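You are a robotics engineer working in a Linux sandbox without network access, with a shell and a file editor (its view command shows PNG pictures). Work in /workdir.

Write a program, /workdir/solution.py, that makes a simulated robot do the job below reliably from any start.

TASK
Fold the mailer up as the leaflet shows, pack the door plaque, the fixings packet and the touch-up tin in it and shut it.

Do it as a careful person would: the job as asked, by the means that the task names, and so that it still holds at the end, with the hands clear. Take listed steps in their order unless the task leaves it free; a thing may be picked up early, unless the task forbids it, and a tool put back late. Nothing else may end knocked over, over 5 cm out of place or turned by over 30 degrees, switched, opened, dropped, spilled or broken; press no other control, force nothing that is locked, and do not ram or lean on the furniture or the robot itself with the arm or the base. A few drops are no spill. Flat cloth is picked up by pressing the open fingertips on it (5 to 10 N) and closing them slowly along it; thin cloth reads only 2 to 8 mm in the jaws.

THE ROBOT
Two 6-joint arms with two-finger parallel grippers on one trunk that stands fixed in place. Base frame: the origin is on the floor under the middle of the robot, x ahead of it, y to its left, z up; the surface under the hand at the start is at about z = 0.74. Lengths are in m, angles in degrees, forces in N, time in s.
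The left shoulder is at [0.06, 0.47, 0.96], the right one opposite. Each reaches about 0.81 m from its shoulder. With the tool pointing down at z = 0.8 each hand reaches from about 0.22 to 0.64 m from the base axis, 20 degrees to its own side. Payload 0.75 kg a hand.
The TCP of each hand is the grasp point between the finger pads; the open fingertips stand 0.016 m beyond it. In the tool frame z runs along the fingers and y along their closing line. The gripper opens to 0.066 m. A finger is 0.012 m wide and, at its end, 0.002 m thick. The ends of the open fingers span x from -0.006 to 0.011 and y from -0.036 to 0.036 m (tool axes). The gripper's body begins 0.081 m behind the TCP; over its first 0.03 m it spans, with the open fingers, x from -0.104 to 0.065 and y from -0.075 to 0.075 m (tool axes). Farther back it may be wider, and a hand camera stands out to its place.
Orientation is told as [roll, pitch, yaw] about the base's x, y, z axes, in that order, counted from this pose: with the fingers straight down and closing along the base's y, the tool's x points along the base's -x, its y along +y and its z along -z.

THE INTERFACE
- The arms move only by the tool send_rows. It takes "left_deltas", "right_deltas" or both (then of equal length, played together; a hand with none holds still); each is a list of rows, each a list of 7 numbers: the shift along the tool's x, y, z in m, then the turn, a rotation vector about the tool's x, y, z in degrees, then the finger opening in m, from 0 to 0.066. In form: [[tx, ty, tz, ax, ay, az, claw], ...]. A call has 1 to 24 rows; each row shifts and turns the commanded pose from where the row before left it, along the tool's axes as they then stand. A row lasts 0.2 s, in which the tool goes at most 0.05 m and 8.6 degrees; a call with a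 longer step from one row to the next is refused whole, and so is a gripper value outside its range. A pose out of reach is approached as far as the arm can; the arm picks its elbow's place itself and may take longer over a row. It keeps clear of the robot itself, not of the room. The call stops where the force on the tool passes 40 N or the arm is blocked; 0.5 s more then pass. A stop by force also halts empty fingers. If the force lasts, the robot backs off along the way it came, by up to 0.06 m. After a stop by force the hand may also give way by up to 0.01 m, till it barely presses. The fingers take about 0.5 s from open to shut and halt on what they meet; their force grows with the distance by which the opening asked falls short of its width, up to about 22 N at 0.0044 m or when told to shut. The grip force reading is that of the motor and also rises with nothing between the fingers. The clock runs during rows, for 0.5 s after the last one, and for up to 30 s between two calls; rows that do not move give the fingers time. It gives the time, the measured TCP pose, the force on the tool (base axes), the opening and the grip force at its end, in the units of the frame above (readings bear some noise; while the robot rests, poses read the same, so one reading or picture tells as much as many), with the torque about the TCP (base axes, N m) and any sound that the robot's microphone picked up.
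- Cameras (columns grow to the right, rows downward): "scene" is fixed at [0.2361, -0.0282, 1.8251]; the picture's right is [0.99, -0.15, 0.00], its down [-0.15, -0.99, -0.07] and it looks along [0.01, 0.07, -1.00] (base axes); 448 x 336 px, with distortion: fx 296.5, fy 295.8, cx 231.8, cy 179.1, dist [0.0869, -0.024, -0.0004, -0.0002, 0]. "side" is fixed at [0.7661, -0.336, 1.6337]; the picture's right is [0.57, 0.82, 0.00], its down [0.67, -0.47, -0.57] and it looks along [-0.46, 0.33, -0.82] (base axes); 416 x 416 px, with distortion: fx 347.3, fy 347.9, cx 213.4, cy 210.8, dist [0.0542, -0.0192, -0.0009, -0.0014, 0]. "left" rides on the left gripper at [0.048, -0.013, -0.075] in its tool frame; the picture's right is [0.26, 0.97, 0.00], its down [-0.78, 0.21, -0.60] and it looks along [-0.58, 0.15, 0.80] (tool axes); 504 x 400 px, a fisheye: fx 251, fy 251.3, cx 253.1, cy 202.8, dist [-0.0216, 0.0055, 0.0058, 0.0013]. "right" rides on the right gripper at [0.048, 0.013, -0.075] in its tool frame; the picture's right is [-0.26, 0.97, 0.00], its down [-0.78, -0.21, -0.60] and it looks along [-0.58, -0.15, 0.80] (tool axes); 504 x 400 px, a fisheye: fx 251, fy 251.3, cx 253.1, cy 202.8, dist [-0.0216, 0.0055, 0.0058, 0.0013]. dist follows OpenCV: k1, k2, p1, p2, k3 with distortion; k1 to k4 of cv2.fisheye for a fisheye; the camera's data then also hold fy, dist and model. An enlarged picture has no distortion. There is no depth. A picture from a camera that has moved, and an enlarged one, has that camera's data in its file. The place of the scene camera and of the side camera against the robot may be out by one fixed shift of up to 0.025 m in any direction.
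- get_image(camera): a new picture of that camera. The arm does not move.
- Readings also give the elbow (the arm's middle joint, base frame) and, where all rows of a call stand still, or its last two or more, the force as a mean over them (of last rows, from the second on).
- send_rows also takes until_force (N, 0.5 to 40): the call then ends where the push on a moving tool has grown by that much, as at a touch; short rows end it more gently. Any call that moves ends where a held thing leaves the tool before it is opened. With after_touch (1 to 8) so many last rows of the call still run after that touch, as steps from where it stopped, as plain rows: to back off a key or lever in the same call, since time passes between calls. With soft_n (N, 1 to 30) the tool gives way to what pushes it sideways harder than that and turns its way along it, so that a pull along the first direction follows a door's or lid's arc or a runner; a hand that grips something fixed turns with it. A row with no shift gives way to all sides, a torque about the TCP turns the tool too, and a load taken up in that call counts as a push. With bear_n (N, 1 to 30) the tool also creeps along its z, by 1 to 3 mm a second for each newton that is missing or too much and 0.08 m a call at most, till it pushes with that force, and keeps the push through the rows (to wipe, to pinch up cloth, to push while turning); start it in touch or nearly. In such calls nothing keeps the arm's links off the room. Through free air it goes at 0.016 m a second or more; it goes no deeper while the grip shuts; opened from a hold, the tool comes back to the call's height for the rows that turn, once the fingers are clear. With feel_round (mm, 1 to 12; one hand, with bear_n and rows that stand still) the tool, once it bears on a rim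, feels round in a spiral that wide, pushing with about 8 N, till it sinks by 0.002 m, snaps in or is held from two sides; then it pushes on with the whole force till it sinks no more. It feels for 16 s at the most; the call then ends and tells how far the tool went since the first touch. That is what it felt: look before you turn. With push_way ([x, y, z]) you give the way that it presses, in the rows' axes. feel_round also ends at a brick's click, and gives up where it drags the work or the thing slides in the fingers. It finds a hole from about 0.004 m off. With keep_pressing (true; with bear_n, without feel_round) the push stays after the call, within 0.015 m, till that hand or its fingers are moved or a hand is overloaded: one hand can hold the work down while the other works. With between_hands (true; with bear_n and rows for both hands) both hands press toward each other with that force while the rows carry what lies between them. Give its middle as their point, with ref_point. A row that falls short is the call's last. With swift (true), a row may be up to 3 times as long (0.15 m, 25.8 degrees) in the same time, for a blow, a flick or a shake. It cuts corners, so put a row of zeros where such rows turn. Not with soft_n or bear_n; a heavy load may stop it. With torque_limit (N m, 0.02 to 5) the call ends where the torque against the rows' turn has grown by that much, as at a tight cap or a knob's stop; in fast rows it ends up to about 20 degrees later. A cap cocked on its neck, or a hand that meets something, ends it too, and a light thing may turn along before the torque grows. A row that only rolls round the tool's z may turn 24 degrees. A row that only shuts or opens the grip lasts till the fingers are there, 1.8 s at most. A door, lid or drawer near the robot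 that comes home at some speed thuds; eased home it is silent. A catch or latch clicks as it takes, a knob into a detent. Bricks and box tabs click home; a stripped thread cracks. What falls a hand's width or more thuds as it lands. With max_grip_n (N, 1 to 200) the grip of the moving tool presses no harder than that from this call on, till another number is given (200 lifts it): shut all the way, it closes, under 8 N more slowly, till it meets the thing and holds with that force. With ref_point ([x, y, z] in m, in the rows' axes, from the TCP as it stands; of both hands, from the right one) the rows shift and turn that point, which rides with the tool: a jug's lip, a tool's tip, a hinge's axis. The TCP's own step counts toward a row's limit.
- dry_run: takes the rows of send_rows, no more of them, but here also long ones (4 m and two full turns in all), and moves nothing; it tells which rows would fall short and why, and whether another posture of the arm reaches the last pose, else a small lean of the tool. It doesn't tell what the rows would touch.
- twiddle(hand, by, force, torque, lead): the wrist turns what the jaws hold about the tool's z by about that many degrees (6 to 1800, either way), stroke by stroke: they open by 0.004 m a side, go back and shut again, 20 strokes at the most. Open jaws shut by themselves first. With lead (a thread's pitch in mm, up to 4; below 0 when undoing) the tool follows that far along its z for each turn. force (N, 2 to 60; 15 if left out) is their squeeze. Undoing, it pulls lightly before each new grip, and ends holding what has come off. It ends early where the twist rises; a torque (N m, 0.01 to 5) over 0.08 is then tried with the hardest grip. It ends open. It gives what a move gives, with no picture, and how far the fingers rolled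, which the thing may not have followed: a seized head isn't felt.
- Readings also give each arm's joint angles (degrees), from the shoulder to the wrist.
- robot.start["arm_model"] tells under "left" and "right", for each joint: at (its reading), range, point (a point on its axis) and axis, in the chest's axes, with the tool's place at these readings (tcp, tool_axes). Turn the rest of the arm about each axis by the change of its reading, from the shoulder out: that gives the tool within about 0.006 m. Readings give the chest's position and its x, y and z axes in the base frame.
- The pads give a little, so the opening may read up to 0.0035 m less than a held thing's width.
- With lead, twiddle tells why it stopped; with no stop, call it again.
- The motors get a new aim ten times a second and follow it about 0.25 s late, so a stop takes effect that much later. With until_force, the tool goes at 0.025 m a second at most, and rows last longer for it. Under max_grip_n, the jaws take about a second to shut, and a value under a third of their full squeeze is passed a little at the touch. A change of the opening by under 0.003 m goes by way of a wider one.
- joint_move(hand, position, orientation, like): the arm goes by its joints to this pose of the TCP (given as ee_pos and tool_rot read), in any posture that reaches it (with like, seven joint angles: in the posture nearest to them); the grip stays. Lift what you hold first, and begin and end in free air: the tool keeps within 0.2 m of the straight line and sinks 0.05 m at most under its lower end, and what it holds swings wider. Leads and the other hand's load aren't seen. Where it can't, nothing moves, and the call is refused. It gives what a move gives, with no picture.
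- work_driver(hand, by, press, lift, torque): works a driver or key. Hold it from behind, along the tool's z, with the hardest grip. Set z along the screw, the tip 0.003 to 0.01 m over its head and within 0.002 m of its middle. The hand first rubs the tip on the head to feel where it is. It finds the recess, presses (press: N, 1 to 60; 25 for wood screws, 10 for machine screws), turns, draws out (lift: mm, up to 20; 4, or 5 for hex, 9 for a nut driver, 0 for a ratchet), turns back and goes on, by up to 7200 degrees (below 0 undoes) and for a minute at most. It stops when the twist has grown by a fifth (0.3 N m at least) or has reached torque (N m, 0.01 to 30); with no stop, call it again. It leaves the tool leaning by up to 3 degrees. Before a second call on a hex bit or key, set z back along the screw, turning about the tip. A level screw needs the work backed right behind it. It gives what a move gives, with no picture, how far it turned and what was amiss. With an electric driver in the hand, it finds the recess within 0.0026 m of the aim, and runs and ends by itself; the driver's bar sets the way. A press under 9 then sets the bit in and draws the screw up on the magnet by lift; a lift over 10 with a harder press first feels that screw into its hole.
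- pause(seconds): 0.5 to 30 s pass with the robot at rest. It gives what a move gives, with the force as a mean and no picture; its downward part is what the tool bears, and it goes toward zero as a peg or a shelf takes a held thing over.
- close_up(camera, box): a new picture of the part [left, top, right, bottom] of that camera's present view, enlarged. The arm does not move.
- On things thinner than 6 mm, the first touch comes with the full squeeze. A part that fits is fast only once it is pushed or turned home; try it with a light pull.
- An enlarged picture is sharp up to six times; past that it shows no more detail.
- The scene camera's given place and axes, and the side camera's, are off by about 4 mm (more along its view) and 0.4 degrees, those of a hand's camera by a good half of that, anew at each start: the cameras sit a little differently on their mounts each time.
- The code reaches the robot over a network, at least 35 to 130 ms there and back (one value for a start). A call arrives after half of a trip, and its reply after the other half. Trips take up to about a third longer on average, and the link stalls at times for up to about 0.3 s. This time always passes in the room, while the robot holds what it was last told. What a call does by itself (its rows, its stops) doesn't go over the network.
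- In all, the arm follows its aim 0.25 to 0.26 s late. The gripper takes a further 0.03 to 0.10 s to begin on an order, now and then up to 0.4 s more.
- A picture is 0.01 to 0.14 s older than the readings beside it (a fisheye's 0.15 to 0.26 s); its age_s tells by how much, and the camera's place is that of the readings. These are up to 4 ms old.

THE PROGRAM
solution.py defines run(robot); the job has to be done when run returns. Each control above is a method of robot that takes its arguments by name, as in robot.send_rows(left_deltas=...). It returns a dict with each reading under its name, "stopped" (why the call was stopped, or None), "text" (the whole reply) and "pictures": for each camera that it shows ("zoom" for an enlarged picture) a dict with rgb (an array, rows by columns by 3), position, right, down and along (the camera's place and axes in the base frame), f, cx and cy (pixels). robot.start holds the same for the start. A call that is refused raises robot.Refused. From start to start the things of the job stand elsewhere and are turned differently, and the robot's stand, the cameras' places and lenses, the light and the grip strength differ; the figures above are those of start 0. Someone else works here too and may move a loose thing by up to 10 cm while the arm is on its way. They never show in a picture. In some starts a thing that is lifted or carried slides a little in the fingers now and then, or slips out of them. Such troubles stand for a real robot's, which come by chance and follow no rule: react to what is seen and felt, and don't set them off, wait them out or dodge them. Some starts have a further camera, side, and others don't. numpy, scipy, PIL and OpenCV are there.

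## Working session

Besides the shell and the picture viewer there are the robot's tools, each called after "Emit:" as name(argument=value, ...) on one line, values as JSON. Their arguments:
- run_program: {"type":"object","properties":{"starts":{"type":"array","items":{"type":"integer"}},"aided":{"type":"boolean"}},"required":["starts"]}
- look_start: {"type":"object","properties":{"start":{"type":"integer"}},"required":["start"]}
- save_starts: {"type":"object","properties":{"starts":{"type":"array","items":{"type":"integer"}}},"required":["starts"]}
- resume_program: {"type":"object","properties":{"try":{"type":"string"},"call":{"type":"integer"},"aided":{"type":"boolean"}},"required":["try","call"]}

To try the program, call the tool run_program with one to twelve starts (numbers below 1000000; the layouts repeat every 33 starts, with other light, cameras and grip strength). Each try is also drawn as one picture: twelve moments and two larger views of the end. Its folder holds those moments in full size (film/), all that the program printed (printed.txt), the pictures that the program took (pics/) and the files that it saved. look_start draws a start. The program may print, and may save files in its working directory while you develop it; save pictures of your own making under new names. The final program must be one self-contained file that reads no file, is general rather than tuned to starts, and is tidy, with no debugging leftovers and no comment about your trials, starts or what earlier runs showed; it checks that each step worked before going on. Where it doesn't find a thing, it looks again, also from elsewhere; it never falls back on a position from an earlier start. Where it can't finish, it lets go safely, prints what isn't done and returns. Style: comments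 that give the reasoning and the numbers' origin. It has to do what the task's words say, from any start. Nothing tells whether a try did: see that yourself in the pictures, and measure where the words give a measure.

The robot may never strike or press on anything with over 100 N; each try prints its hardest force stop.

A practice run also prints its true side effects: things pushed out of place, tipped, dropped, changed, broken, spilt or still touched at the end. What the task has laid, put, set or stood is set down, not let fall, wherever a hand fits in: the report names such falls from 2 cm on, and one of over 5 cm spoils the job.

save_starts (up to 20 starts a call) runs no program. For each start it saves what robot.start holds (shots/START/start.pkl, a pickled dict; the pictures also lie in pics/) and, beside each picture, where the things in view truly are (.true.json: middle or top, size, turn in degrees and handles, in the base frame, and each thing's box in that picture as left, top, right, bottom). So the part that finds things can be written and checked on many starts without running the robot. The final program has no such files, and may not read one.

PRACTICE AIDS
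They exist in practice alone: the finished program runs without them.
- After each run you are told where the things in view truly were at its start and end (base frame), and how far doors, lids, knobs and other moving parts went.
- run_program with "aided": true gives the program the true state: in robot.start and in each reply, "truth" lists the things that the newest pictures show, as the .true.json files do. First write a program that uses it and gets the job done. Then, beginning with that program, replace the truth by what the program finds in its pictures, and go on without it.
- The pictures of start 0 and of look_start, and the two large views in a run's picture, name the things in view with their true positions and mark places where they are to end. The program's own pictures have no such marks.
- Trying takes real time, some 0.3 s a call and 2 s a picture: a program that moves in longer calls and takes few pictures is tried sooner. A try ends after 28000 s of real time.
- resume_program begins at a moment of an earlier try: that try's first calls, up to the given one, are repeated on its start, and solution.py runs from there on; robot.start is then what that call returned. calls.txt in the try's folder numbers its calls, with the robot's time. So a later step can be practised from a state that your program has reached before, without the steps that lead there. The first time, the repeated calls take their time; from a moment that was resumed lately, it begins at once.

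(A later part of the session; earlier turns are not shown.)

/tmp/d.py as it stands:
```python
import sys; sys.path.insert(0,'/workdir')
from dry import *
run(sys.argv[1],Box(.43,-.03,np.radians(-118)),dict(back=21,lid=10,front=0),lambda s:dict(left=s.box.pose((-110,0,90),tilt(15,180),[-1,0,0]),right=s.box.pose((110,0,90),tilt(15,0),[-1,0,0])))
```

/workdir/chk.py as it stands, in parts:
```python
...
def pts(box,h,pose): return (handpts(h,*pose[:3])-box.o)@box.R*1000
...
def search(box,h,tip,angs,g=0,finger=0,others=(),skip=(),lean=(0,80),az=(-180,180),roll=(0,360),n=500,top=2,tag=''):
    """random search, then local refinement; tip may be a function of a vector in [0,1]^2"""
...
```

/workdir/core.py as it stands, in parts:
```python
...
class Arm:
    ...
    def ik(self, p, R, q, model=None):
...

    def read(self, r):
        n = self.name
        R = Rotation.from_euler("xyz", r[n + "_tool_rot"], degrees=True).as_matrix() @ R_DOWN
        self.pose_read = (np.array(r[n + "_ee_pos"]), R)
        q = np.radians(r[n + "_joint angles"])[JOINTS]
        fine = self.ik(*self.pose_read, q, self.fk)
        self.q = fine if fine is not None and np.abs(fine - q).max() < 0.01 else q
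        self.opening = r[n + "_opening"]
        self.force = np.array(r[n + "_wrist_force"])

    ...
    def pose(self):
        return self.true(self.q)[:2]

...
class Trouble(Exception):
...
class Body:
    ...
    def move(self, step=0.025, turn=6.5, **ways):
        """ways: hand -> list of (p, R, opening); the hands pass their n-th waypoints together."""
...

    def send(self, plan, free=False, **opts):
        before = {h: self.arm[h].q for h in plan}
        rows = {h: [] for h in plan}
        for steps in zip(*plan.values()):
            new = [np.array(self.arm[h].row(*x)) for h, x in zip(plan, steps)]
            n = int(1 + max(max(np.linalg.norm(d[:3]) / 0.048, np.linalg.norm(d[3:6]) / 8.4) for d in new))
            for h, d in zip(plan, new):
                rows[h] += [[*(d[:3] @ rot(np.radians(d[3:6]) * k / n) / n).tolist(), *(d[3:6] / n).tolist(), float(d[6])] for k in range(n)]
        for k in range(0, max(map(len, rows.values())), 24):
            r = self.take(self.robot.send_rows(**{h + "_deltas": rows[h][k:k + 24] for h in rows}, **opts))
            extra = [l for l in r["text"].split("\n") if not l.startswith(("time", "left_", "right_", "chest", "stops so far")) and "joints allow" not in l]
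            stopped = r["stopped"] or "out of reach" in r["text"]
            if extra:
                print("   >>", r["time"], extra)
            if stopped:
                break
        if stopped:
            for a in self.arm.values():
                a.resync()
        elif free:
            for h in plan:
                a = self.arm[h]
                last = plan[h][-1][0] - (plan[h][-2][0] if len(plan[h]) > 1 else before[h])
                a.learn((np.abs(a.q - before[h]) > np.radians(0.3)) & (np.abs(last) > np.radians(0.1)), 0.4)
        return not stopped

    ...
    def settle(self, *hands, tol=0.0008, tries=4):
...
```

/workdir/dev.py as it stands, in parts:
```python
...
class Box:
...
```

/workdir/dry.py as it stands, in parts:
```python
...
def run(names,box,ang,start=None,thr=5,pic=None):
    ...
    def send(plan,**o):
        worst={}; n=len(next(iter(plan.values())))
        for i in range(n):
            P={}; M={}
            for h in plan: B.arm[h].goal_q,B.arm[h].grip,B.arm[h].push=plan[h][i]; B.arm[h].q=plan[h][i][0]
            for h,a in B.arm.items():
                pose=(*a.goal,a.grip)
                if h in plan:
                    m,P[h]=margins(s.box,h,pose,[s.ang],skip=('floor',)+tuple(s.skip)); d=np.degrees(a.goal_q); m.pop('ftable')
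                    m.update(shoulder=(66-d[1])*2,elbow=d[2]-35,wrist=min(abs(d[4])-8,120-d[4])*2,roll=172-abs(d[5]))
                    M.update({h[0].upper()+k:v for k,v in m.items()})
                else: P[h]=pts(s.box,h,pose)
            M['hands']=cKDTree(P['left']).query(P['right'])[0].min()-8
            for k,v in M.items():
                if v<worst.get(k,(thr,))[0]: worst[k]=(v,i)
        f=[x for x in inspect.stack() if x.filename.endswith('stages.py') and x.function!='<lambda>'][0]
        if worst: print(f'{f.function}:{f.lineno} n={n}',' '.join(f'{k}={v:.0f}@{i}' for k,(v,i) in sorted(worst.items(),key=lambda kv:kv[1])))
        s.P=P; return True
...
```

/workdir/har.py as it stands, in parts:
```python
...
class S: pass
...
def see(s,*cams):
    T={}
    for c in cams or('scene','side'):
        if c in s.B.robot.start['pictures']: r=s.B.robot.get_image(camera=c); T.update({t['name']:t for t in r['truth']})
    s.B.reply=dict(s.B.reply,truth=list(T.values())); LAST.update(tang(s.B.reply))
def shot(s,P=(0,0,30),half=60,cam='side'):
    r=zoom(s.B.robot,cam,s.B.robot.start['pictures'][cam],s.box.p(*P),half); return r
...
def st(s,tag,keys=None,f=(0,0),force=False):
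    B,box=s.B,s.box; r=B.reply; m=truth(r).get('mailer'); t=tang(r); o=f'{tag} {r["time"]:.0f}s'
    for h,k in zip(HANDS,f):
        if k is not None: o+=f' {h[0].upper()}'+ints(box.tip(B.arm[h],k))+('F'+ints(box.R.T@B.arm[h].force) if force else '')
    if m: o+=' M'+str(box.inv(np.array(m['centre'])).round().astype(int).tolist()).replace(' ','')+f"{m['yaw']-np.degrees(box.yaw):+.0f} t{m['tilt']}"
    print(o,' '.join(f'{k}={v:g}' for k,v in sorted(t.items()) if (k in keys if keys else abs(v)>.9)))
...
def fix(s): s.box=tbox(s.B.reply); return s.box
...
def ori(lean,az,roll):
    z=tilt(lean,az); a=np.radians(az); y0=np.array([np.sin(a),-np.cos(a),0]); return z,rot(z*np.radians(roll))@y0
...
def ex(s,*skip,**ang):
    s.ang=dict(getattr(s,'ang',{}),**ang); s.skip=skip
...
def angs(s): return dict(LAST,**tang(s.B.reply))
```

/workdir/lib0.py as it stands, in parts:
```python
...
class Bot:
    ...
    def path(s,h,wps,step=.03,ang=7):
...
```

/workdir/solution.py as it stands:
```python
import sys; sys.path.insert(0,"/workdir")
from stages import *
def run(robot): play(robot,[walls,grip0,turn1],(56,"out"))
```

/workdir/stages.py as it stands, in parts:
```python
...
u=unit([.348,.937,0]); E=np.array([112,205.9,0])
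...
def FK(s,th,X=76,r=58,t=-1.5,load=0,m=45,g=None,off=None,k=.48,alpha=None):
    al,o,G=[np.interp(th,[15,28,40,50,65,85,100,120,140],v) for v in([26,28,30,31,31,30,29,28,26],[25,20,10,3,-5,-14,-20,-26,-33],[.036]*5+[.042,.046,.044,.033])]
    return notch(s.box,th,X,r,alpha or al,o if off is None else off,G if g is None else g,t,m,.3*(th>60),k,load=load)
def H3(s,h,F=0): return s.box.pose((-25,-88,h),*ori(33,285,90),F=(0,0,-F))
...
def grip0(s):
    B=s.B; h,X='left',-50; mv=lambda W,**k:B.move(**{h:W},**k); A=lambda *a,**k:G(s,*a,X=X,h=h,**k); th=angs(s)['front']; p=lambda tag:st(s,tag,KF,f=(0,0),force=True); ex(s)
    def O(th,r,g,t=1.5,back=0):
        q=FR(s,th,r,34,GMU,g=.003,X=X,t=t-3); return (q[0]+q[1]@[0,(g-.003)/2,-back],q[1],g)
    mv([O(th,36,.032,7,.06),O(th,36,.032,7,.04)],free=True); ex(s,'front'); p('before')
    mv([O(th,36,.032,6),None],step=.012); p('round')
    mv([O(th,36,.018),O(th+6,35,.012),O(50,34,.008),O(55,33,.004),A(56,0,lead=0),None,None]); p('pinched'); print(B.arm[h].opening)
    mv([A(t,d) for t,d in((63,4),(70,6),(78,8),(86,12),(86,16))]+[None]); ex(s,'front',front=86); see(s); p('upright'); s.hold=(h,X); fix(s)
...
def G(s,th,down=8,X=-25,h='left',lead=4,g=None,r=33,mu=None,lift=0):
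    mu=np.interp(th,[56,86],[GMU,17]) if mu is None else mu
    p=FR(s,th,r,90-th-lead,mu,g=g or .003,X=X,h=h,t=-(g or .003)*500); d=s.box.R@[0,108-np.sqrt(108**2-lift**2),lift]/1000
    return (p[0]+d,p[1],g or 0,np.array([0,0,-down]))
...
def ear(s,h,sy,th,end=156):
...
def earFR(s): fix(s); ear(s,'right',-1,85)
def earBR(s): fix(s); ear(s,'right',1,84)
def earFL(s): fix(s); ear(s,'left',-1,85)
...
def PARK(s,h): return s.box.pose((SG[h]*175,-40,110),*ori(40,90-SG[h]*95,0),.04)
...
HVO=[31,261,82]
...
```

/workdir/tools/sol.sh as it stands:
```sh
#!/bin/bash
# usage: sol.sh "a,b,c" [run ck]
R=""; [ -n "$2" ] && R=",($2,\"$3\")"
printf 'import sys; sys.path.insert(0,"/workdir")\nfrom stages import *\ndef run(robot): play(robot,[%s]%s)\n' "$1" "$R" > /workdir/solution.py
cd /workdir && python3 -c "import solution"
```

Emit:
resume_program(try="056_start27", call=34, aided=true)

```text
start 27: the program ran to its end; ended at 119 s after 35 calls; force stops 2, the hardest at 57 N; side effects: mailer front is still touched; mailer right side is still touched; mailer is still touched; mailer right back ear is still touched; picture: runs/060_start27/film.png
truly, at the start (base frame, m): mailer middle [0.324, -0.002, 0.741], turned -87.0 degrees; door plaque middle [0.3, 0.336, 0.748], turned 127.0 degrees; mailer inside top [0.328, -0.002, 0.743], turned -87.0 degrees; fixings packet middle [0.381, -0.291, 0.748], turned 132.0 degrees; touch-up tin middle [0.486, -0.314, 0.748], turned -162.0 degrees; mailer left back ear middle [0.403, 0.116, 0.741], turned to 0.0 degrees (shut 90.0, open 0.0); mailer left lid wing middle [0.49, 0.112, 0.741], turned to 0.0 degrees (shut 90.0, open 0.0); mailer left outer wall middle [0.317, 0.124, 0.741], turned to -0.0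 degrees (shut 90.0, open 0.0); mailer left wall top middle [0.316, 0.16, 0.741], turned to 0.0 degrees (shut 90.0, open 0.0); mailer back wall middle [0.41, 0.002, 0.741], turned to -0.0 degrees (shut 90.0, open 0.0); mailer left inner wall middle [0.314, 0.195, 0.741], turned to 0.0 degrees (shut 90.0, open 0.0); mailer lid middle [0.495, 0.006, 0.741], turned to -0.0 degrees (shut 90.0, open 0.0); mailer left front ear middle [0.233, 0.107, 0.741], turned to -0.0 degrees (shut 90.0, open 0.0); mailer tuck flap middle [0.576, 0.011, 0.741], turned to -0.0 degrees (shut 90.0, open 0.0); mailer front wall middle [0.238, -0.006, 0.741], turned to 0.0 degrees (shut 90.0, open 0.0); mailer right back ear middle [0.414, -0.111, 0.741], turned to 0.0 degrees (shut 90.0, open 0.0)
truly, at the end (base frame, m): mailer middle [0.418, -0.017, 0.785], turned -117.0 degrees; door plaque middle [0.3, 0.336, 0.748], turned 127.0 degrees; mailer inside top [0.419, -0.018, 0.789], turned -117.0 degrees; fixings packet middle [0.382, -0.291, 0.748], turned 132.0 degrees; touch-up tin middle [0.499, -0.264, 0.748], turned -161.0 degrees; mailer front wall middle [0.36, 0.013, 0.742], turned to 51.5 degrees (shut 90.0, open 0.0); mailer right outer wall middle [0.36, -0.129, 0.785], turned to -0.0 degrees (shut 90.0, open 0.0); mailer right back ear middle [0.396, -0.134, 0.858], turned to 6.7 degrees (shut 90.0, open 0.0); mailer right wall top middle [0.344, -0.161, 0.784], turned to -0.2 degrees (shut 90.0, open 0.0); mailer left front ear middle [0.413, 0.113, 0.742], turned to 0.0 degrees (shut 90.0, open 0.0); mailer right inner wall middle [0.328, -0.193, 0.784], turned to -0.6 degrees (shut 90.0, open 0.0); mailer right front ear middle [0.309, -0.089, 0.742], turned to 0.2 degrees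 (shut 90.0, open 0.0); mailer back wall middle [0.451, -0.035, 0.859], turned to 31.0 degrees (shut 90.0, open 0.0); mailer left outer wall middle [0.476, 0.095, 0.785], turned to 0.9 degrees (shut 90.0, open 0.0); mailer right lid wing middle [0.404, -0.129, 0.944], turned to 1.1 degrees (shut 90.0, open 0.0); mailer left wall top middle [0.492, 0.127, 0.785], turned to 0.3 degrees (shut 90.0, open 0.0)
truly, parts that move: mailer left back ear turns from 90 (shut) to 0 (open) degrees: 0 at the start, 0 to 0.1 on the way, 0.1 at the end; mailer left lid wing turns from 90 (shut) to 0 (open) degrees: 0 at the start, 0 to 0 on the way, 0 at the end; mailer left outer wall turns from 90 (shut) to 0 (open) degrees: -0 at the start, -0 to 3.9 on the way, 0.9 at the end; mailer left wall top turns from 90 (shut) to 0 (open) degrees: 0 at the start, 0 to 0.3 on the way, 0.3 at the end; mailer back wall turns from 90 (shut) to 0 (open) degrees: -0 at the start, -0 to 44.1 on the way, 31 at the end; mailer left inner wall turns from 90 (shut) to 0 (open) degrees: 0 at the start, -0.1 to 0 on the way, -0.1 at the end; mailer lid turns from 90 (shut) to 0 (open) degrees: -0 at the start, -0 to 10.9 on the way, 9.5 at the end; mailer left front ear turns from 90 (shut) to 0 (open) degrees: -0 at the start, -0 to 0.9 on the way, 0 at the end
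held 82s L[36,-51,4] R[111,128,22] M[0,0,2]+0 t0 back=20.7 earBR=0.1 front=0.2 lid=9.1 wingR=1.3
in 84s L[36,-52,4] R[73,122,24] M[0,0,2]+0 t0 back=24.6 earBR=0.1 front=0.4 lid=9.1 wingR=3
40 87s L[36,-53,4] R[80,49,123] M[0,-10,33]+0 t35 back=41.4 earBR=1.4 front=35.2 lid=10.3 wingR=1.4
75 91s L[36,-54,4] R[80,-42,162] M[1,-36,53]+0 t70 back=44.1 earBR=1.3 front=69.8 lid=10.3 wingR=-0.6
40 93s L[36,-54,4] R[77,49,118] M[0,-12,36]-1 t39 back=29.3 earBR=1.3 front=39.3 lid=10.3 wingR=-1.4
down 96s L[36,-53,4] R[75,104,20] M[1,0,11]-1 t10 back=23.5 earBR=1.3 front=23.5 lid=10.3 wingR=-0.4
70 99s L[36,-54,4] R[76,61,53] M[1,-5,25]-1 t26 back=30.1 earBR=1.3 front=26 lid=10.9 wingR=2.9
122 102s L[36,-54,4] R[79,20,55] M[0,-16,40]-1 t45 back=29.3 earBR=12.2 front=45.1 lid=9.3 wingR=1.1
   >> 102.8 ['stopped in row 4 (right hand): the force on the tool passed its limit at 57 N (the readings are from after the stop); the commanded pose is now the measured one']
146 103s L[34,-54,5] R[77,16,62] M[-3,-19,43]+0 t50 back=29.8 earBR=9.7 front=50 lid=9.4 wingR=1.1
   >> 104.0 ['stopped in row 3 (right hand): the force on the tool passed its limit at 46 N (the readings are from after the stop); the commanded pose is now the measured one']
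rest 106s L[38,-81,92] R[72,15,63] M[-5,-19,44]+1 t52 back=31.1 earBR=7.4 front=51.1 lid=9.5 wingR=1.1
== walls call 60
before 108s L[-44,-83,77]F[-7,-9,5] R[86,38,57]F[-5,3,-2] M[0,26,44]-1 t52 back=31.1 earFL=0 earFR=0.2 front=51.2 lid=9.5 outerL=1
round 109s L[-48,-61,41]F[-7,-11,7] R[86,38,57]F[-6,3,-2] M[0,26,44]-1 t52 back=31.1 earFL=0 earFR=0.2 front=51.2 outerL=1
pinched 111s L[-46,-73,29]F[-5,-6,4] R[86,38,57]F[-4,2,-3] M[0,26,44]-1 t52 back=31.1 earFL=0 earFR=0.2 front=51.3 outerL=1
0.0002
upright 114s L[-56,-76,4]F[-3,-8,3] R[86,38,57]F[-4,2,-2] M[0,26,44]-1 t52 back=31.1 earFL=0 earFR=0.2 front=51.3 outerL=1
== grip0 call 66
carried 119s L[-62,-70,5] R[71,-24,57] M[-13,-3,45]-23 t52 back=31 earBR=6.7 front=51.5 wingR=1.1
== turn1 call 69
```

```bash
cd /workdir; python3 - <<'E'
s=open('stages.py').read()
a=s.index('HVO=')
s=s[:a]+'''HVO=[42,272,58]
def HV(s,h,F=0,Y=-27): return s.box.pose((40,Y,h),*ori(*HVO),F=(0,0,-F))
def lift1(s):
    B=s.B; p=lambda tag:st(s,tag,K,f=(0,1)); r0=angs(s)['back']; A=lambda *a,**k:FK(s,*a,**k); ex(s); top=85
    B.move(left=[H3(s,60),H3(s,30)],right=[A(r0,150,85,40),A(r0,125,80,-6)],free=True); see(s)
    B.move(left=[H3(s,14)],right=[A(r0,112,76,-9)],free=True); B.settle('left','right'); B.move(left=[H3(s,7),H3(s,7,14),None],step=.003); fix(s); p('held')
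    B.move(right=[A(r0,76,57,-9),None],step=.008); p('in'); ex(s,'back','earBR','wingR')
    def L(ph,th=None,g=.036,shut=False,**k):
        q=A(ph+28+ph/10 if th is None else th,g=g,**k); a=np.radians(ph); return (q[0]+s.box.R@[0,.108*(np.cos(a)-1),.108*np.sin(a)],q[1],0 if shut else g)
    B.move(right=[L(0,t=-4)]+[L(a) for a in range(5,41,5)]); p(40); ex(s,*s.skip,nose=top,front=top,back=36)
    B.move(right=[L(a) for a in range(45,top+1,5)]+[None]*8); p(top); ex(s,*s.skip,nose=50,front=50,back=30)
    B.move(right=[L(a) for a in range(top-5,49,-5)]); p(50)
    B.move(right=[L(50,g=g,off=o,X=x) for g,o,x in((.028,-8,74),(.02,-4,72),(.012,-2,72),(.004,-2,72))]+[L(50,g=.003,off=-2,X=72,shut=True),None,None]); p('pinched'); print(B.arm['right'].opening); ex(s,*s.skip,'front','floor')
    B.move(left=[H3(s,7),H3(s,30),s.box.pose((-25,-140,90),*ori(33,285,90))],step=.015); p('off'); ex(s,*s.skip[:3],nose=0,front=44,back=60)
    B.move(right=[L(a,58+a/2,g=.003,off=-2,X=72,shut=True) for a in range(45,-1,-5)]+[None]); see(s); p('down'); fix(s); ex(s,*s.skip,front=38)
    B.move(left=[HV(s,110),HV(s,60),HV(s,30)],free=True); B.move(left=[HV(s,14)],free=True); B.move(left=[HV(s,7),HV(s,7,16),None],step=.003); see(s); p('held'); fix(s)
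def back4(s):
    B=s.B; p=lambda tag:st(s,tag,K,f=(0,1)); A=lambda *a,**k:FK(s,*a,**k); ex(s,'back','earBR','wingR',back=70,lid=0,front=38)
    B.move(right=[A(58,g=.02,off=-2,load=1),A(60,load=1),A(65,load=1),A(70,load=1)]); p(70); ex(s,*s.skip,back=122,lid=-10)
    B.move(right=[A(t,load=1) for t in np.linspace(75,122,9)]); p(122); ex(s,*s.skip,back=140,lid=-30)
    B.move(right=[A(t,load=1.15) for t in(127,132,137,141,144,146)]+[None]*12); p(146); shot(s,(0,-20,60),80); ex(s,*s.skip,back=76,lid=0)
    B.move(right=[A(t,m=140,load=1) for t in np.linspace(135,80,10)]+[A(78,t=-16,g=.04),A(78,160,105,t=-16,g=.04)])
    B.move(left=[HV(s,7),HV(s,60),HV(s,100,0,-80)]); see(s); p('rest'); fix(s)
'''
open('stages.py','w').write(s)
E
python3 /tmp/d.py lift1,back4,grip0;  tools/sol.sh lift1,back4,grip0,turn1 56 out
```

```text
lift1:180 n=7 RwingR=0@2 RearBR=0@4 Rtable=1@5
lift1:185 n=7 Rlid=3@5
lift1:186 n=7 Rlid=0@2
0.0662
lift1:187 n=13 Lstand=4@11
lift1:188 n=11 Rtable=-4@9 Rlid=0@7
lift1:189 n=1 Lfront=4@0
lift1:189 n=10 Lfront=0@2
back4:192 n=5 Rtable=-1@0 Rlid=4@0
back4:194 n=18 hands=-7@4 Rlid=1@5
back4:195 n=16 hands=-3@0 Rtable=2@11 Rlid=4@9
back4:196 n=12 Lfront=0@0
0.0662
```

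```bash
cd /workdir; cat > /tmp/s1.py <<'E'
import sys; sys.path.insert(0,'/workdir')
from chk import *
import stages,har
s=har.S(); s.box=box=Box(.43,-.03,np.radians(-118))
O=[pts(box,'right',stages.FK(s,t)) for t in(125,135,146)]
for Y in(-27,-34):
    search(box,'left',lambda u:(22+20*u[0],Y,7),[dict(back=142,lid=-30,front=33)],others=O,skip=('floor',),lean=(25,55),az=(220,310),roll=(-100,110),n=400,top=3)
E
python3 /tmp/s1.py
```

```text
 left [37, -27, 7] ori(44, 266, 88): front=5 lid=5 tuck=11 table=12 [66, 50, 84, -74, 24, 9]
 left [42, -27, 7] ori(44, 270, 92): front=4 lid=4 tuck=11 table=13 [67, 51, 81, -69, 28, 4]
 left [37, -27, 7] ori(44, 266, 89): lid=4 front=4 tuck=11 table=13 [66, 50, 84, -73, 24, 8]
 left [29, -34, 7] ori(41, 266, 88): lid=4 front=4 tuck=10 table=20 [65, 48, 84, -63, 24, -1]
 left [39, -34, 7] ori(41, 274, 92): lid=4 front=4 tuck=10 wingR=18 [68, 51, 79, -58, 32, -2]
 left [42, -34, 7] ori(41, 273, 91): front=4 lid=5 tuck=10 wingR=16 [68, 51, 79, -59, 32, -2]
```

```bash
cd /workdir; sed -i 's/^HVO=.*/HVO=[42,269,89]/; s/def HV(s,h,F=0,Y=-27): return s.box.pose((40,/def HV(s,h,F=0,Y=-29): return s.box.pose((38,/; s/L(a,58+a\/2,g=.003,off=-2,X=72,shut=True)/L(a,64+a*.37,g=.003,off=-2,X=72,alpha=35,shut=True)/; s/A(58,g=.02,off=-2,load=1),A(60,load=1),A(65,load=1),A(70,load=1)/A(64,g=.02,off=-2,load=1),A(66,load=1),A(70,load=1)/' stages.py;  python3 /tmp/d.py lift1,back4,grip0;  tools/sol.sh lift1,back4,grip0,turn1 56 out
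```

```text
lift1:180 n=7 RwingR=0@2 RearBR=0@4 Rtable=1@5
lift1:185 n=7 Rlid=3@5
lift1:186 n=7 Rlid=0@2
0.0662
lift1:187 n=13 Lstand=4@11
lift1:188 n=11 Rlid=0@8
lift1:189 n=10 Lfront=3@2
back4:192 n=4 Rtable=4@1
back4:194 n=18 Rlid=1@5
back4:195 n=16 Rtable=2@11 Rlid=4@9
back4:196 n=12 Lfront=3@0
0.0662
```

Emit:
resume_program(try="056_start27", call=34, aided=true)

```text
start 27: the program ran to its end; ended at 137 s after 41 calls; force stops 0; side effects: mailer front is still touched; picture: runs/061_start27/film.png
truly, at the start (base frame, m): mailer middle [0.324, -0.002, 0.741], turned -87.0 degrees; door plaque middle [0.3, 0.336, 0.748], turned 127.0 degrees; mailer inside top [0.328, -0.002, 0.743], turned -87.0 degrees; fixings packet middle [0.381, -0.291, 0.748], turned 132.0 degrees; touch-up tin middle [0.486, -0.314, 0.748], turned -162.0 degrees; mailer left back ear middle [0.403, 0.116, 0.741], turned to 0.0 degrees (shut 90.0, open 0.0); mailer left lid wing middle [0.49, 0.112, 0.741], turned to 0.0 degrees (shut 90.0, open 0.0); mailer left outer wall middle [0.317, 0.124, 0.741], turned to -0.0 degrees (shut 90.0, open 0.0); mailer left wall top middle [0.316, 0.16, 0.741], turned to 0.0 degrees (shut 90.0, open 0.0); mailer back wall middle [0.41, 0.002, 0.741], turned to -0.0 degrees (shut 90.0, open 0.0); mailer left inner wall middle [0.314, 0.195, 0.741], turned to 0.0 degrees (shut 90.0, open 0.0); mailer lid middle [0.495, 0.006, 0.741], turned to -0.0 degrees (shut 90.0, open 0.0); mailer left front ear middle [0.233, 0.107, 0.741], turned to -0.0 degrees (shut 90.0, open 0.0); mailer tuck flap middle [0.576, 0.011, 0.741], turned to -0.0 degrees (shut 90.0, open 0.0); mailer front wall middle [0.238, -0.006, 0.741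], turned to 0.0 degrees (shut 90.0, open 0.0); mailer right back ear middle [0.414, -0.111, 0.741], turned to 0.0 degrees (shut 90.0, open 0.0)
truly, at the end (base frame, m): mailer middle [0.418, -0.018, 0.767], turned -118.0 degrees; door plaque middle [0.3, 0.336, 0.748], turned 127.0 degrees; mailer inside top [0.421, -0.02, 0.77], turned -118.0 degrees; fixings packet middle [0.382, -0.302, 0.748], turned 130.0 degrees; touch-up tin middle [0.496, -0.265, 0.748], turned -162.0 degrees; mailer front wall middle [0.347, 0.019, 0.742], turned to 27.5 degrees (shut 90.0, open 0.0); mailer right back ear middle [0.408, -0.141, 0.824], turned to -8.5 degrees (shut 90.0, open 0.0); mailer left front ear middle [0.401, 0.119, 0.742], turned to 0.9 degrees (shut 90.0, open 0.0); mailer right lid wing middle [0.41, -0.134, 0.909], turned to 0.8 degrees (shut 90.0, open 0.0); mailer right inner wall middle [0.327, -0.193, 0.768], turned to -0.1 degrees (shut 90.0, open 0.0); mailer right wall top middle [0.343, -0.162, 0.767], turned to 0.9 degrees (shut 90.0, open 0.0); mailer left outer wall middle [0.476, 0.093, 0.767], turned to 0.3 degrees (shut 90.0, open 0.0); mailer right front ear middle [0.296, -0.083, 0.742], turned to 0.1 degrees (shut 90.0, open 0.0); mailer right outer wall middle [0.36, -0.13, 0.767], turned to 0.0 degrees (shut 90.0, open 0.0); mailer back wall middle [0.457, -0.039, 0.825], turned to 68.8 degrees (shut 90.0, open 0.0); mailer left wall top middle [0.493, 0.125, 0.767], turned to 0.3 degrees (shut 90.0, open 0.0)
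truly, parts that move: mailer left back ear turns from 90 (shut) to 0 (open) degrees: 0 at the start, -8.5 to 0.1 on the way, -8.5 at the end; mailer left lid wing turns from 90 (shut) to 0 (open) degrees: 0 at the start, 0 to 0 on the way, 0 at the end; mailer left outer wall turns from 90 (shut) to 0 (open) degrees: -0 at the start, -0 to 1.1 on the way, 0.3 at the end; mailer left wall top turns from 90 (shut) to 0 (open) degrees: 0 at the start, 0 to 0.3 on the way, 0.3 at the end; mailer back wall turns from 90 (shut) to 0 (open) degrees: -0 at the start, -0 to 145.4 on the way, 68.8 at the end; mailer left inner wall turns from 90 (shut) to 0 (open) degrees: 0 at the start, -0.1 to 0 on the way, -0.1 at the end; mailer lid turns from 90 (shut) to 0 (open) degrees: -0 at the start, -33.8 to 10.5 on the way, -12.6 at the end; mailer left front ear turns from 90 (shut) to 0 (open) degrees: -0 at the start, -0 to 0.9 on the way, 0.9 at the end
held 82s L[-22,-90,4] R[111,128,22] M[0,0,1]+0 t0 back=20.7 earBR=0.1 front=0 lid=9.1 wingR=1.3
in 84s L[-23,-90,3] R[73,123,23] M[0,0,2]+0 t0 back=24.6 earBR=0.1 front=0.3 lid=9.1 wingR=3
40 87s L[-22,-90,4] R[79,50,122] M[0,-10,33]-1 t35 back=39.9 earBR=1.4 front=34.6 lid=9.9 wingR=-0.1
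85 91s L[-23,-90,4] R[80,-72,160] M[0,-47,55]-1 t82 back=39.9 earBR=1.4 front=82.2 lid=9.9 wingR=-1.9
50 93s L[-22,-90,4] R[77,24,135] M[1,-20,43]-1 t50 back=29.6 earBR=1.4 front=49.9 lid=10 wingR=-1.4
pinched 95s L[-23,-90,4] R[74,27,134] M[0,-18,41]+0 t47 back=33.6 earBR=1.4 front=46.9 lid=9.1 wingR=-1.5
0.0016
off 98s L[-23,-140,91] R[73,25,135] M[-1,-21,42]+0 t47 back=33.6 earBR=1.4 front=46.7 lid=9.1 wingR=-1.5
down 101s L[-23,-141,92] R[73,79,48] M[1,-4,2]+1 t0 back=59.2 earBR=1.3 front=42.2 lid=9.1 wingR=-1.5
held 107s L[37,-28,4] R[74,81,47] M[0,1,1]-0 t0 back=59.4 earBR=1.3 front=39.3 lid=9.1 wingR=-1.5
== lift1 call 58
70 109s L[37,-29,4] R[77,68,52] M[0,-1,1]-0 t0 back=73.8 earBR=1.3 front=39.3 lid=10.5 wingR=1.2
122 112s L[37,-29,4] R[80,21,46] M[0,-1,1]-0 t0 back=126.1 earBR=0.9 front=39.3 lid=-0.4 wingR=-1.3
146 117s L[37,-29,4] R[80,8,33] M[0,-1,1]-0 t0 back=145.4 earBR=-24.1 front=39.3 lid=-33.8 wingR=9.4
rest 124s L[40,-79,103] R[161,87,101] M[0,-1,1]-0 t0 back=76.1 earBR=-8.5 front=39.3 lid=-12.6 wingR=0.8
== back4 call 66
before 125s L[-48,-89,69]F[-5,-11,4] R[164,70,108]F[-6,5,-8] M[0,0,1]+0 t0 back=76.1 earFL=0.9 earFR=0.1 front=39.3 outerL=0
round 127s L[-50,-66,35]F[-6,-11,6] R[164,70,108]F[-5,5,-9] M[0,0,1]+0 t0 back=74.9 earFL=0.9 front=34.9 outerL=0
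pinched 129s L[-51,-73,28]F[-7,-12,4] R[164,70,108]F[-5,4,-8] M[0,0,1]+0 t0 back=74.9 earFL=0.9 front=34.9 outerL=0
0.0
upright 132s L[-55,-71,5]F[1,-3,7] R[164,70,109]F[-4,4,-7] M[-1,-8,28]+0 t29 back=73.8 earFL=0.9 front=29.1 outerL=0.8
== grip0 call 72
carried 137s L[-64,-67,5] R[178,8,110] M[-12,-3,27]-24 t28 back=68.8 earBR=-8.5 front=27.5
== turn1 call 75
```

```bash
cd /workdir; sed -i 's/return (q\[0\]+q\[1\]@\[0,(g-.003)\/2,-back\],q\[1\],g)/return (q[0]+q[1]@[0,SG[h]*(g-.003)\/2,-back],q[1],g)/; s/mv(\[O(th,36,.032,7,.06),O(th,36,.032,7,.04)\],free=True)/mv([O(th,36,.03,5,.06),O(th,36,.03,5,.04)],free=True)/; s/mv(\[O(th,36,.032,6),None\]/mv([O(th,36,.03,4),None]/' stages.py; python3 - <<'E'
s=open('/workdir/stages.py').read()
s=s.replace("def earBR(s): fix(s); ear(s,'right',1,84)","def earBR(s): fix(s); ear(s,'right',1,84)")
open('/workdir/stages.py','w').write(s)
E
python3 /tmp/d.py lift1,back4,grip0,turn1,earFR,earBR,sideR | tail -22;  tools/sol.sh grip0,turn1,earFR,earBR 61 back4
```

```text
lift1:180 n=7 RwingR=0@2 RearBR=0@4 Rtable=1@5
lift1:185 n=7 Rlid=3@5
lift1:186 n=7 Rlid=0@2
0.0662
lift1:187 n=13 Lstand=4@11
lift1:188 n=11 Rlid=0@8
lift1:189 n=10 Lfront=3@2
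back4:192 n=4 Rtable=4@1
back4:194 n=18 Rlid=1@5
back4:195 n=16 Rtable=2@11 Rlid=4@9
back4:196 n=12 Lfront=3@0
0.0662Traceback (most recent call last):
  File "/tmp/d.py", line 3, in <module>
    run(sys.argv[1],Box(.43,-.03,np.radians(-118)),dict(back=21,lid=10,front=0),lambda s:dict(left=s.box.pose((-110,0,90),tilt(15,180),[-1,0,0]),right=s.box.pose((110,0,90),tilt(15,0),[-1,0,0])))
    ~~~^^^^^^^^^^^^^^^^^^^^^^^^^^^^^^^^^^^^^^^^^^^^^^^^^^^^^^^^^^^^^^^^^^^^^^^^^^^^^^^^^^^^^^^^^^^^^^^^^^^^^^^^^^^^^^^^^^^^^^^^^^^^^^^^^^^^^^^^^^^^^^^^^^^^^^^^^^^^^^^^^^^^^^^^^^^^^^^^^^^^^^^^^^^^
  File "/workdir/dry.py", line 32, in run
    for n in names.split(','): getattr(stages,n)(s)
                               ~~~~~~~~~~~~~~~~~^^^
  File "/workdir/stages.py", line 111, in earFR
    def earFR(s): fix(s); ear(s,'right',-1,85)
                          ~~~^^^^^^^^^^^^^^^^^
  File "/workdir/stages.py", line 106, in ear
    ex(s); mv([EAR(s,h,sy,th,95,70,-10,.04),EAR(s,h,sy,th,70,45,-26,.04)],free=True); mv([EAR(s,h,sy,th,rho+3,r,-24,.04)],free=True); p('behind'); ex(s,n)
           ~~^^^^^^^^^^^^^^^^^^^^^^^^^^^^^^^^^^^^^^^^^^^^^^^^^^^^^^^^^^^^^^^^^^^^^^^
  File "/workdir/stages.py", line 102, in <lambda>
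    p=lambda tag:st(s,tag,(n,w,'lid','wing'+n[-1]),f=(0,fs[1]) if h=='right' else (fs[0],0)); rho,r=39,30; mv=lambda W,**k:B.move(**{h:W},**k)
                                                                                                                           ~~~~~~^^^^^^^^^^^^^
  File "/workdir/core.py", line 221, in move
    raise Trouble(f"the {h} hand cannot reach {np.round(p + dp * k / n, 3)} {q if q is None else np.degrees(q).round()}")
core.Trouble: the right hand cannot reach [ 0.34 -0.22  0.83] [ 20.  18. 134.  87.  44. 176.]
```

Emit:
resume_program(try="061_start27", call=66, aided=true)

```text
start 27: the program crashed; ended at 137 s after 9 calls; force stops 0; side effects: mailer front is still touched; picture: runs/062_start27/film.png
truly, at the start (base frame, m): mailer middle [0.324, -0.002, 0.741], turned -87.0 degrees; door plaque middle [0.3, 0.336, 0.748], turned 127.0 degrees; mailer inside top [0.328, -0.002, 0.743], turned -87.0 degrees; fixings packet middle [0.381, -0.291, 0.748], turned 132.0 degrees; touch-up tin middle [0.486, -0.314, 0.748], turned -162.0 degrees; mailer left back ear middle [0.403, 0.116, 0.741], turned to 0.0 degrees (shut 90.0, open 0.0); mailer left lid wing middle [0.49, 0.112, 0.741], turned to 0.0 degrees (shut 90.0, open 0.0); mailer left outer wall middle [0.317, 0.124, 0.741], turned to -0.0 degrees (shut 90.0, open 0.0); mailer left wall top middle [0.316, 0.16, 0.741], turned to 0.0 degrees (shut 90.0, open 0.0); mailer back wall middle [0.41, 0.002, 0.741], turned to -0.0 degrees (shut 90.0, open 0.0); mailer left inner wall middle [0.314, 0.195, 0.741], turned to 0.0 degrees (shut 90.0, open 0.0); mailer lid middle [0.495, 0.006, 0.741], turned to -0.0 degrees (shut 90.0, open 0.0); mailer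 left front ear middle [0.233, 0.107, 0.741], turned to -0.0 degrees (shut 90.0, open 0.0); mailer tuck flap middle [0.576, 0.011, 0.741], turned to -0.0 degrees (shut 90.0, open 0.0); mailer front wall middle [0.238, -0.006, 0.741], turned to 0.0 degrees (shut 90.0, open 0.0); mailer right back ear middle [0.414, -0.111, 0.741], turned to 0.0 degrees (shut 90.0, open 0.0)
truly, at the end (base frame, m): mailer middle [0.417, -0.031, 0.742], turned -96.0 degrees; door plaque middle [0.3, 0.336, 0.748], turned 127.0 degrees; mailer inside top [0.421, -0.031, 0.743], turned -96.0 degrees; fixings packet middle [0.381, -0.302, 0.748], turned 128.0 degrees; touch-up tin middle [0.497, -0.265, 0.748], turned -162.0 degrees; mailer front wall middle [0.361, -0.025, 0.774], turned to 86.8 degrees (shut 90.0, open 0.0); mailer left front ear middle [0.373, 0.088, 0.773], turned to 0.7 degrees (shut 90.0, open 0.0); mailer left outer wall middle [0.43, 0.095, 0.742], turned to 0.1 degrees (shut 90.0, open 0.0); mailer right inner wall middle [0.396, -0.227, 0.742], turned to -0.1 degrees (shut 90.0, open 0.0); mailer right wall top middle [0.4, -0.192, 0.742], turned to 0.9 degrees (shut 90.0, open 0.0); mailer right lid wing middle [0.505, -0.146, 0.849], turned to 1.0 degrees (shut 90.0, open 0.0); mailer right back ear middle [0.471, -0.15, 0.77], turned to -8.8 degrees (shut 90.0, open 0.0); mailer back wall middle [0.48, -0.037, 0.773], turned to 72.4 degrees (shut 90.0, open 0.0); mailer right outer wall middle [0.404, -0.156, 0.742], turned to 0.1 degrees (shut 90.0, open 0.0); mailer left wall top middle [0.434, 0.13, 0.742], turned to 0.3 degrees (shut 90.0, open 0.0); mailer right front ear middle [0.349, -0.138, 0.773], turned to 0.1 degrees (shut 90.0, open 0.0)
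truly, parts that move: mailer left back ear turns from 90 (shut) to 0 (open) degrees: 0 at the start, -8.8 to 0.1 on the way, -8.8 at the end; mailer left lid wing turns from 90 (shut) to 0 (open) degrees: 0 at the start, 0 to 0 on the way, 0 at the end; mailer left outer wall turns from 90 (shut) to 0 (open) degrees: -0 at the start, -0 to 1.3 on the way, 0.1 at the end; mailer left wall top turns from 90 (shut) to 0 (open) degrees: 0 at the start, 0 to 0.3 on the way, 0.3 at the end; mailer back wall turns from 90 (shut) to 0 (open) degrees: -0 at the start, -0 to 145.7 on the way, 72.4 at the end; mailer left inner wall turns from 90 (shut) to 0 (open) degrees: 0 at the start, -0.1 to 0 on the way, -0.1 at the end; mailer lid turns from 90 (shut) to 0 (open) degrees: -0 at the start, -33.6 to 10.2 on the way, -12.6 at the end; mailer left front ear turns from 90 (shut) to 0 (open) degrees: -0 at the start, -0 to 0.7 on the way, 0.7 at the end
RESUME MISMATCH 0.0010999999999999985
before 125s L[-47,-113,52]F[-6,-10,5] R[164,70,108]F[-7,6,-8] M[-1,0,1]+0 t0 earFL=0.7 earFR=0.1 front=38.9 lid=-12.6 outerL=0
round 127s L[-51,-90,17]F[-7,-10,6] R[164,70,108]F[-4,5,-8] M[-1,0,1]+0 t0 back=75.8 earFL=0.7 earFR=0.1 front=38.9 outerL=0
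pinched 129s L[-50,-73,28]F[-7,-13,6] R[164,70,108]F[-4,4,-8] M[-1,4,2]+0 t0 back=73 earFL=0.7 earFR=0.1 front=48.5 outerL=0
0.0037
upright 132s L[-49,-55,34]F[2,1,24] R[164,70,108]F[-4,4,-8] M[1,2,2]-1 t0 back=72.7 earFL=0.7 front=84.2 outerL=0.1
== grip0 call 72
carried 136s L[-49,-57,34] R[178,8,109] M[1,-3,2]-2 t0 back=72.4 earBR=-8.8 front=86.8 wingR=1
== turn1 call 75
Traceback (most recent call last):
  File "solution.py", line 3, in run
    def run(robot): play(robot,[grip0,turn1,earFR,earBR],(61,"back4"))
                    ~~~~^^^^^^^^^^^^^^^^^^^^^^^^^^^^^^^^^^^^^^^^^^^^^^
  File "/workdir/har.py", line 24, in play
    f(s); save(s,f.__name__)
    ~^^^
  File "/workdir/stages.py", line 111, in earFR
    def earFR(s): fix(s); ear(s,'right',-1,85)
                          ~~~^^^^^^^^^^^^^^^^^
  File "/workdir/stages.py", line 106, in ear
    ex(s); mv([EAR(s,h,sy,th,95,70,-10,.04),EAR(s,h,sy,th,70,45,-26,.04)],free=True); mv([EAR(s,h,sy,th,rho+3,r,-24,.04)],free=True); p('behind'); ex(s,n)
           ~~^^^^^^^^^^^^^^^^^^^^^^^^^^^^^^^^^^^^^^^^^^^^^^^^^^^^^^^^^^^^^^^^^^^^^^^
  File "/workdir/stages.py", line 102, in <lambda>
    p=lambda tag:st(s,tag,(n,w,'lid','wing'+n[-1]),f=(0,fs[1]) if h=='right' else (fs[0],0)); rho,r=39,30; mv=lambda W,**k:B.move(**{h:W},**k)
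                                                                                                                           ~~~~~~^^^^^^^^^^^^^
  File "/workdir/core.py", line 221, in move
    raise Trouble(f"the {h} hand cannot reach {np.round(p + dp * k / n, 3)} {q if q is None else np.degrees(q).round()}")
core.Trouble: the right hand cannot reach [ 0.33 -0.22  0.83] [ 21.  17. 137.  90.  44. 180.]
```

```bash
cd /workdir; sed -i "s/^def earFR(s): fix(s); ear/def earFR(s): fix(s); s.B.move(right=[PARK(s,'right')]); ear/" stages.py; python3 /tmp/d.py lift1,back4,grip0,turn1,earFR,earBR,sideR 2>&1| tail -22
```

```text
0.0662
lift1:187 n=13 Lstand=4@11
lift1:188 n=11 Rlid=0@8
lift1:189 n=10 Lfront=3@2
back4:192 n=4 Rtable=4@1
back4:194 n=18 Rlid=1@5
back4:195 n=16 Rtable=2@11 Rlid=4@9
back4:196 n=12 Lfront=3@0
0.0662
Traceback (most recent call last):
  File "/tmp/d.py", line 3, in <module>
    run(sys.argv[1],Box(.43,-.03,np.radians(-118)),dict(back=21,lid=10,front=0),lambda s:dict(left=s.box.pose((-110,0,90),tilt(15,180),[-1,0,0]),right=s.box.pose((110,0,90),tilt(15,0),[-1,0,0])))
    ~~~^^^^^^^^^^^^^^^^^^^^^^^^^^^^^^^^^^^^^^^^^^^^^^^^^^^^^^^^^^^^^^^^^^^^^^^^^^^^^^^^^^^^^^^^^^^^^^^^^^^^^^^^^^^^^^^^^^^^^^^^^^^^^^^^^^^^^^^^^^^^^^^^^^^^^^^^^^^^^^^^^^^^^^^^^^^^^^^^^^^^^^^^^^^^
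  File "/workdir/dry.py", line 32, in run
    for n in names.split(','): getattr(stages,n)(s)
                               ~~~~~~~~~~~~~~~~~^^^
  File "/workdir/stages.py", line 111, in earFR
    def earFR(s): fix(s); s.B.move(right=[PARK(s,'right')]); ear(s,'right',-1,85)
                          ~~~~~~~~^^^^^^^^^^^^^^^^^^^^^^^^^
  File "/workdir/core.py", line 221, in move
    raise Trouble(f"the {h} hand cannot reach {np.round(p + dp * k / n, 3)} {q if q is None else np.degrees(q).round()}")
core.Trouble: the right hand cannot reach [ 0.38 -0.21  0.86] [ 24.  12. 132.  87.  31. 185.]
```

```bash
cd /workdir; python3 - <<'E'
s=open('core.py').read()
s=s.replace('''    def read(self, r):
''','''    def posture(self, p, R):
        """The joint angles for a pose with the wrist bent the usual way, wherever the arm is now."""
        for lean in ([0, 0], [0.8, -0.5], [-0.8, -0.5]):
            q = self.ik(p, R, self.at + [0, 0.3, 0, *lean, 0])
            if q is not None:
                if np.sin(q[4]) < 0:
                    q = q + [0, 0, 0, np.pi, -2 * q[4], np.pi]
                return (q + np.pi) % (2 * np.pi) - np.pi

    def read(self, r):
''')
s=s.replace('''    def send(self, plan,''','''    def travel(self, **ways):
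        """Like move, but evenly in the joints, so that the wrist unwinds on the way."""
        plan = {h: [] for h in ways}
        now = {h: (self.arm[h].goal_q, self.arm[h].grip) for h in ways}
        for i in range(max(map(len, ways.values()))):
            to = dict(now)
            for h, w in ways.items():
                if i < len(w):
                    q, a = self.arm[h].posture(*w[i][:2]), self.arm[h]
                    if q is None or np.any(q < a.limits[:, 0]) or np.any(q > a.limits[:, 1]):
                        raise Trouble(f"the {h} hand cannot reach {np.round(w[i][0], 3)} {q if q is None else np.degrees(q).round()}")
                    to[h] = (q, now[h][1] if w[i][2] is None else w[i][2])
            n = 1 + int(max(np.max(np.degrees(np.abs(to[h][0] - now[h][0])) / [4, 4, 5, 8, 7, 8]) for h in ways))
            for h in ways:
                plan[h] += [(now[h][0] + (to[h][0] - now[h][0]) * (k + 1) / n, to[h][1], np.zeros(3)) for k in range(n)]
            now = to
        return self.send(plan)

    def send(self, plan,''')
open('core.py','w').write(s)
s=open('stages.py').read()
s=s.replace("def earFR(s): fix(s); s.B.move(right=[PARK(s,'right')])","def earFR(s): fix(s); s.B.travel(right=[s.box.pose((200,0,150),*ori(30,10,90),.04),PARK(s,'right')])")
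open('stages.py','w').write(s)
E
python3 /tmp/d.py lift1,back4,grip0,turn1,earFR,earBR,sideR 2>&1| tail -22
```

```text
0.0662
lift1:187 n=13 Lstand=4@11
lift1:188 n=11 Rlid=0@8
lift1:189 n=10 Lfront=3@2
back4:192 n=4 Rtable=4@1
back4:194 n=18 Rlid=1@5
back4:195 n=16 Rtable=2@11 Rlid=4@9
back4:196 n=12 Lfront=3@0
0.0662
ear:107 n=6 Rfront=0@5
ear:108 n=6 Rfront=0@0
0.0662
ear:110 n=10 Rfront=0@0
ear:107 n=6 Rback=0@5 RwingR=2@5
ear:108 n=6 Rback=0@0 RwingR=0@2
0.0662
ear:110 n=10 Rback=0@0 RwingR=0@0
side1:151 n=4 hands=-6@2
side1:152 n=5 hands=-4@0
side1:153 n=13 RearFR=0@3 hands=2@0
0.0662
side1:154 n=32 hands=-6@26
```

```bash
cd /workdir; sed -i 's/mu=np.interp(th,\[56,86\],\[GMU,17\])/mu=np.interp(th,[56,86],[GMU,25])/' stages.py; python3 /tmp/d.py lift1,back4,grip0,turn1,earFR,earBR,sideR 2>&1| tail -12; tools/sol.sh turn1,earFR,earBR,sideR 62 grip0
```

```text
0.0662
carry:65 n=20 LearFL=0@9
ear:107 n=6 Rfront=0@5
ear:108 n=6 Rfront=0@0
0.0662
ear:110 n=10 Rfront=0@0
ear:107 n=6 Rback=0@5 RwingR=2@5
ear:108 n=6 Rback=0@0 RwingR=0@2
0.0662
ear:110 n=10 Rback=0@0 RwingR=0@0
side1:153 n=13 RearFR=0@3
0.0662
```

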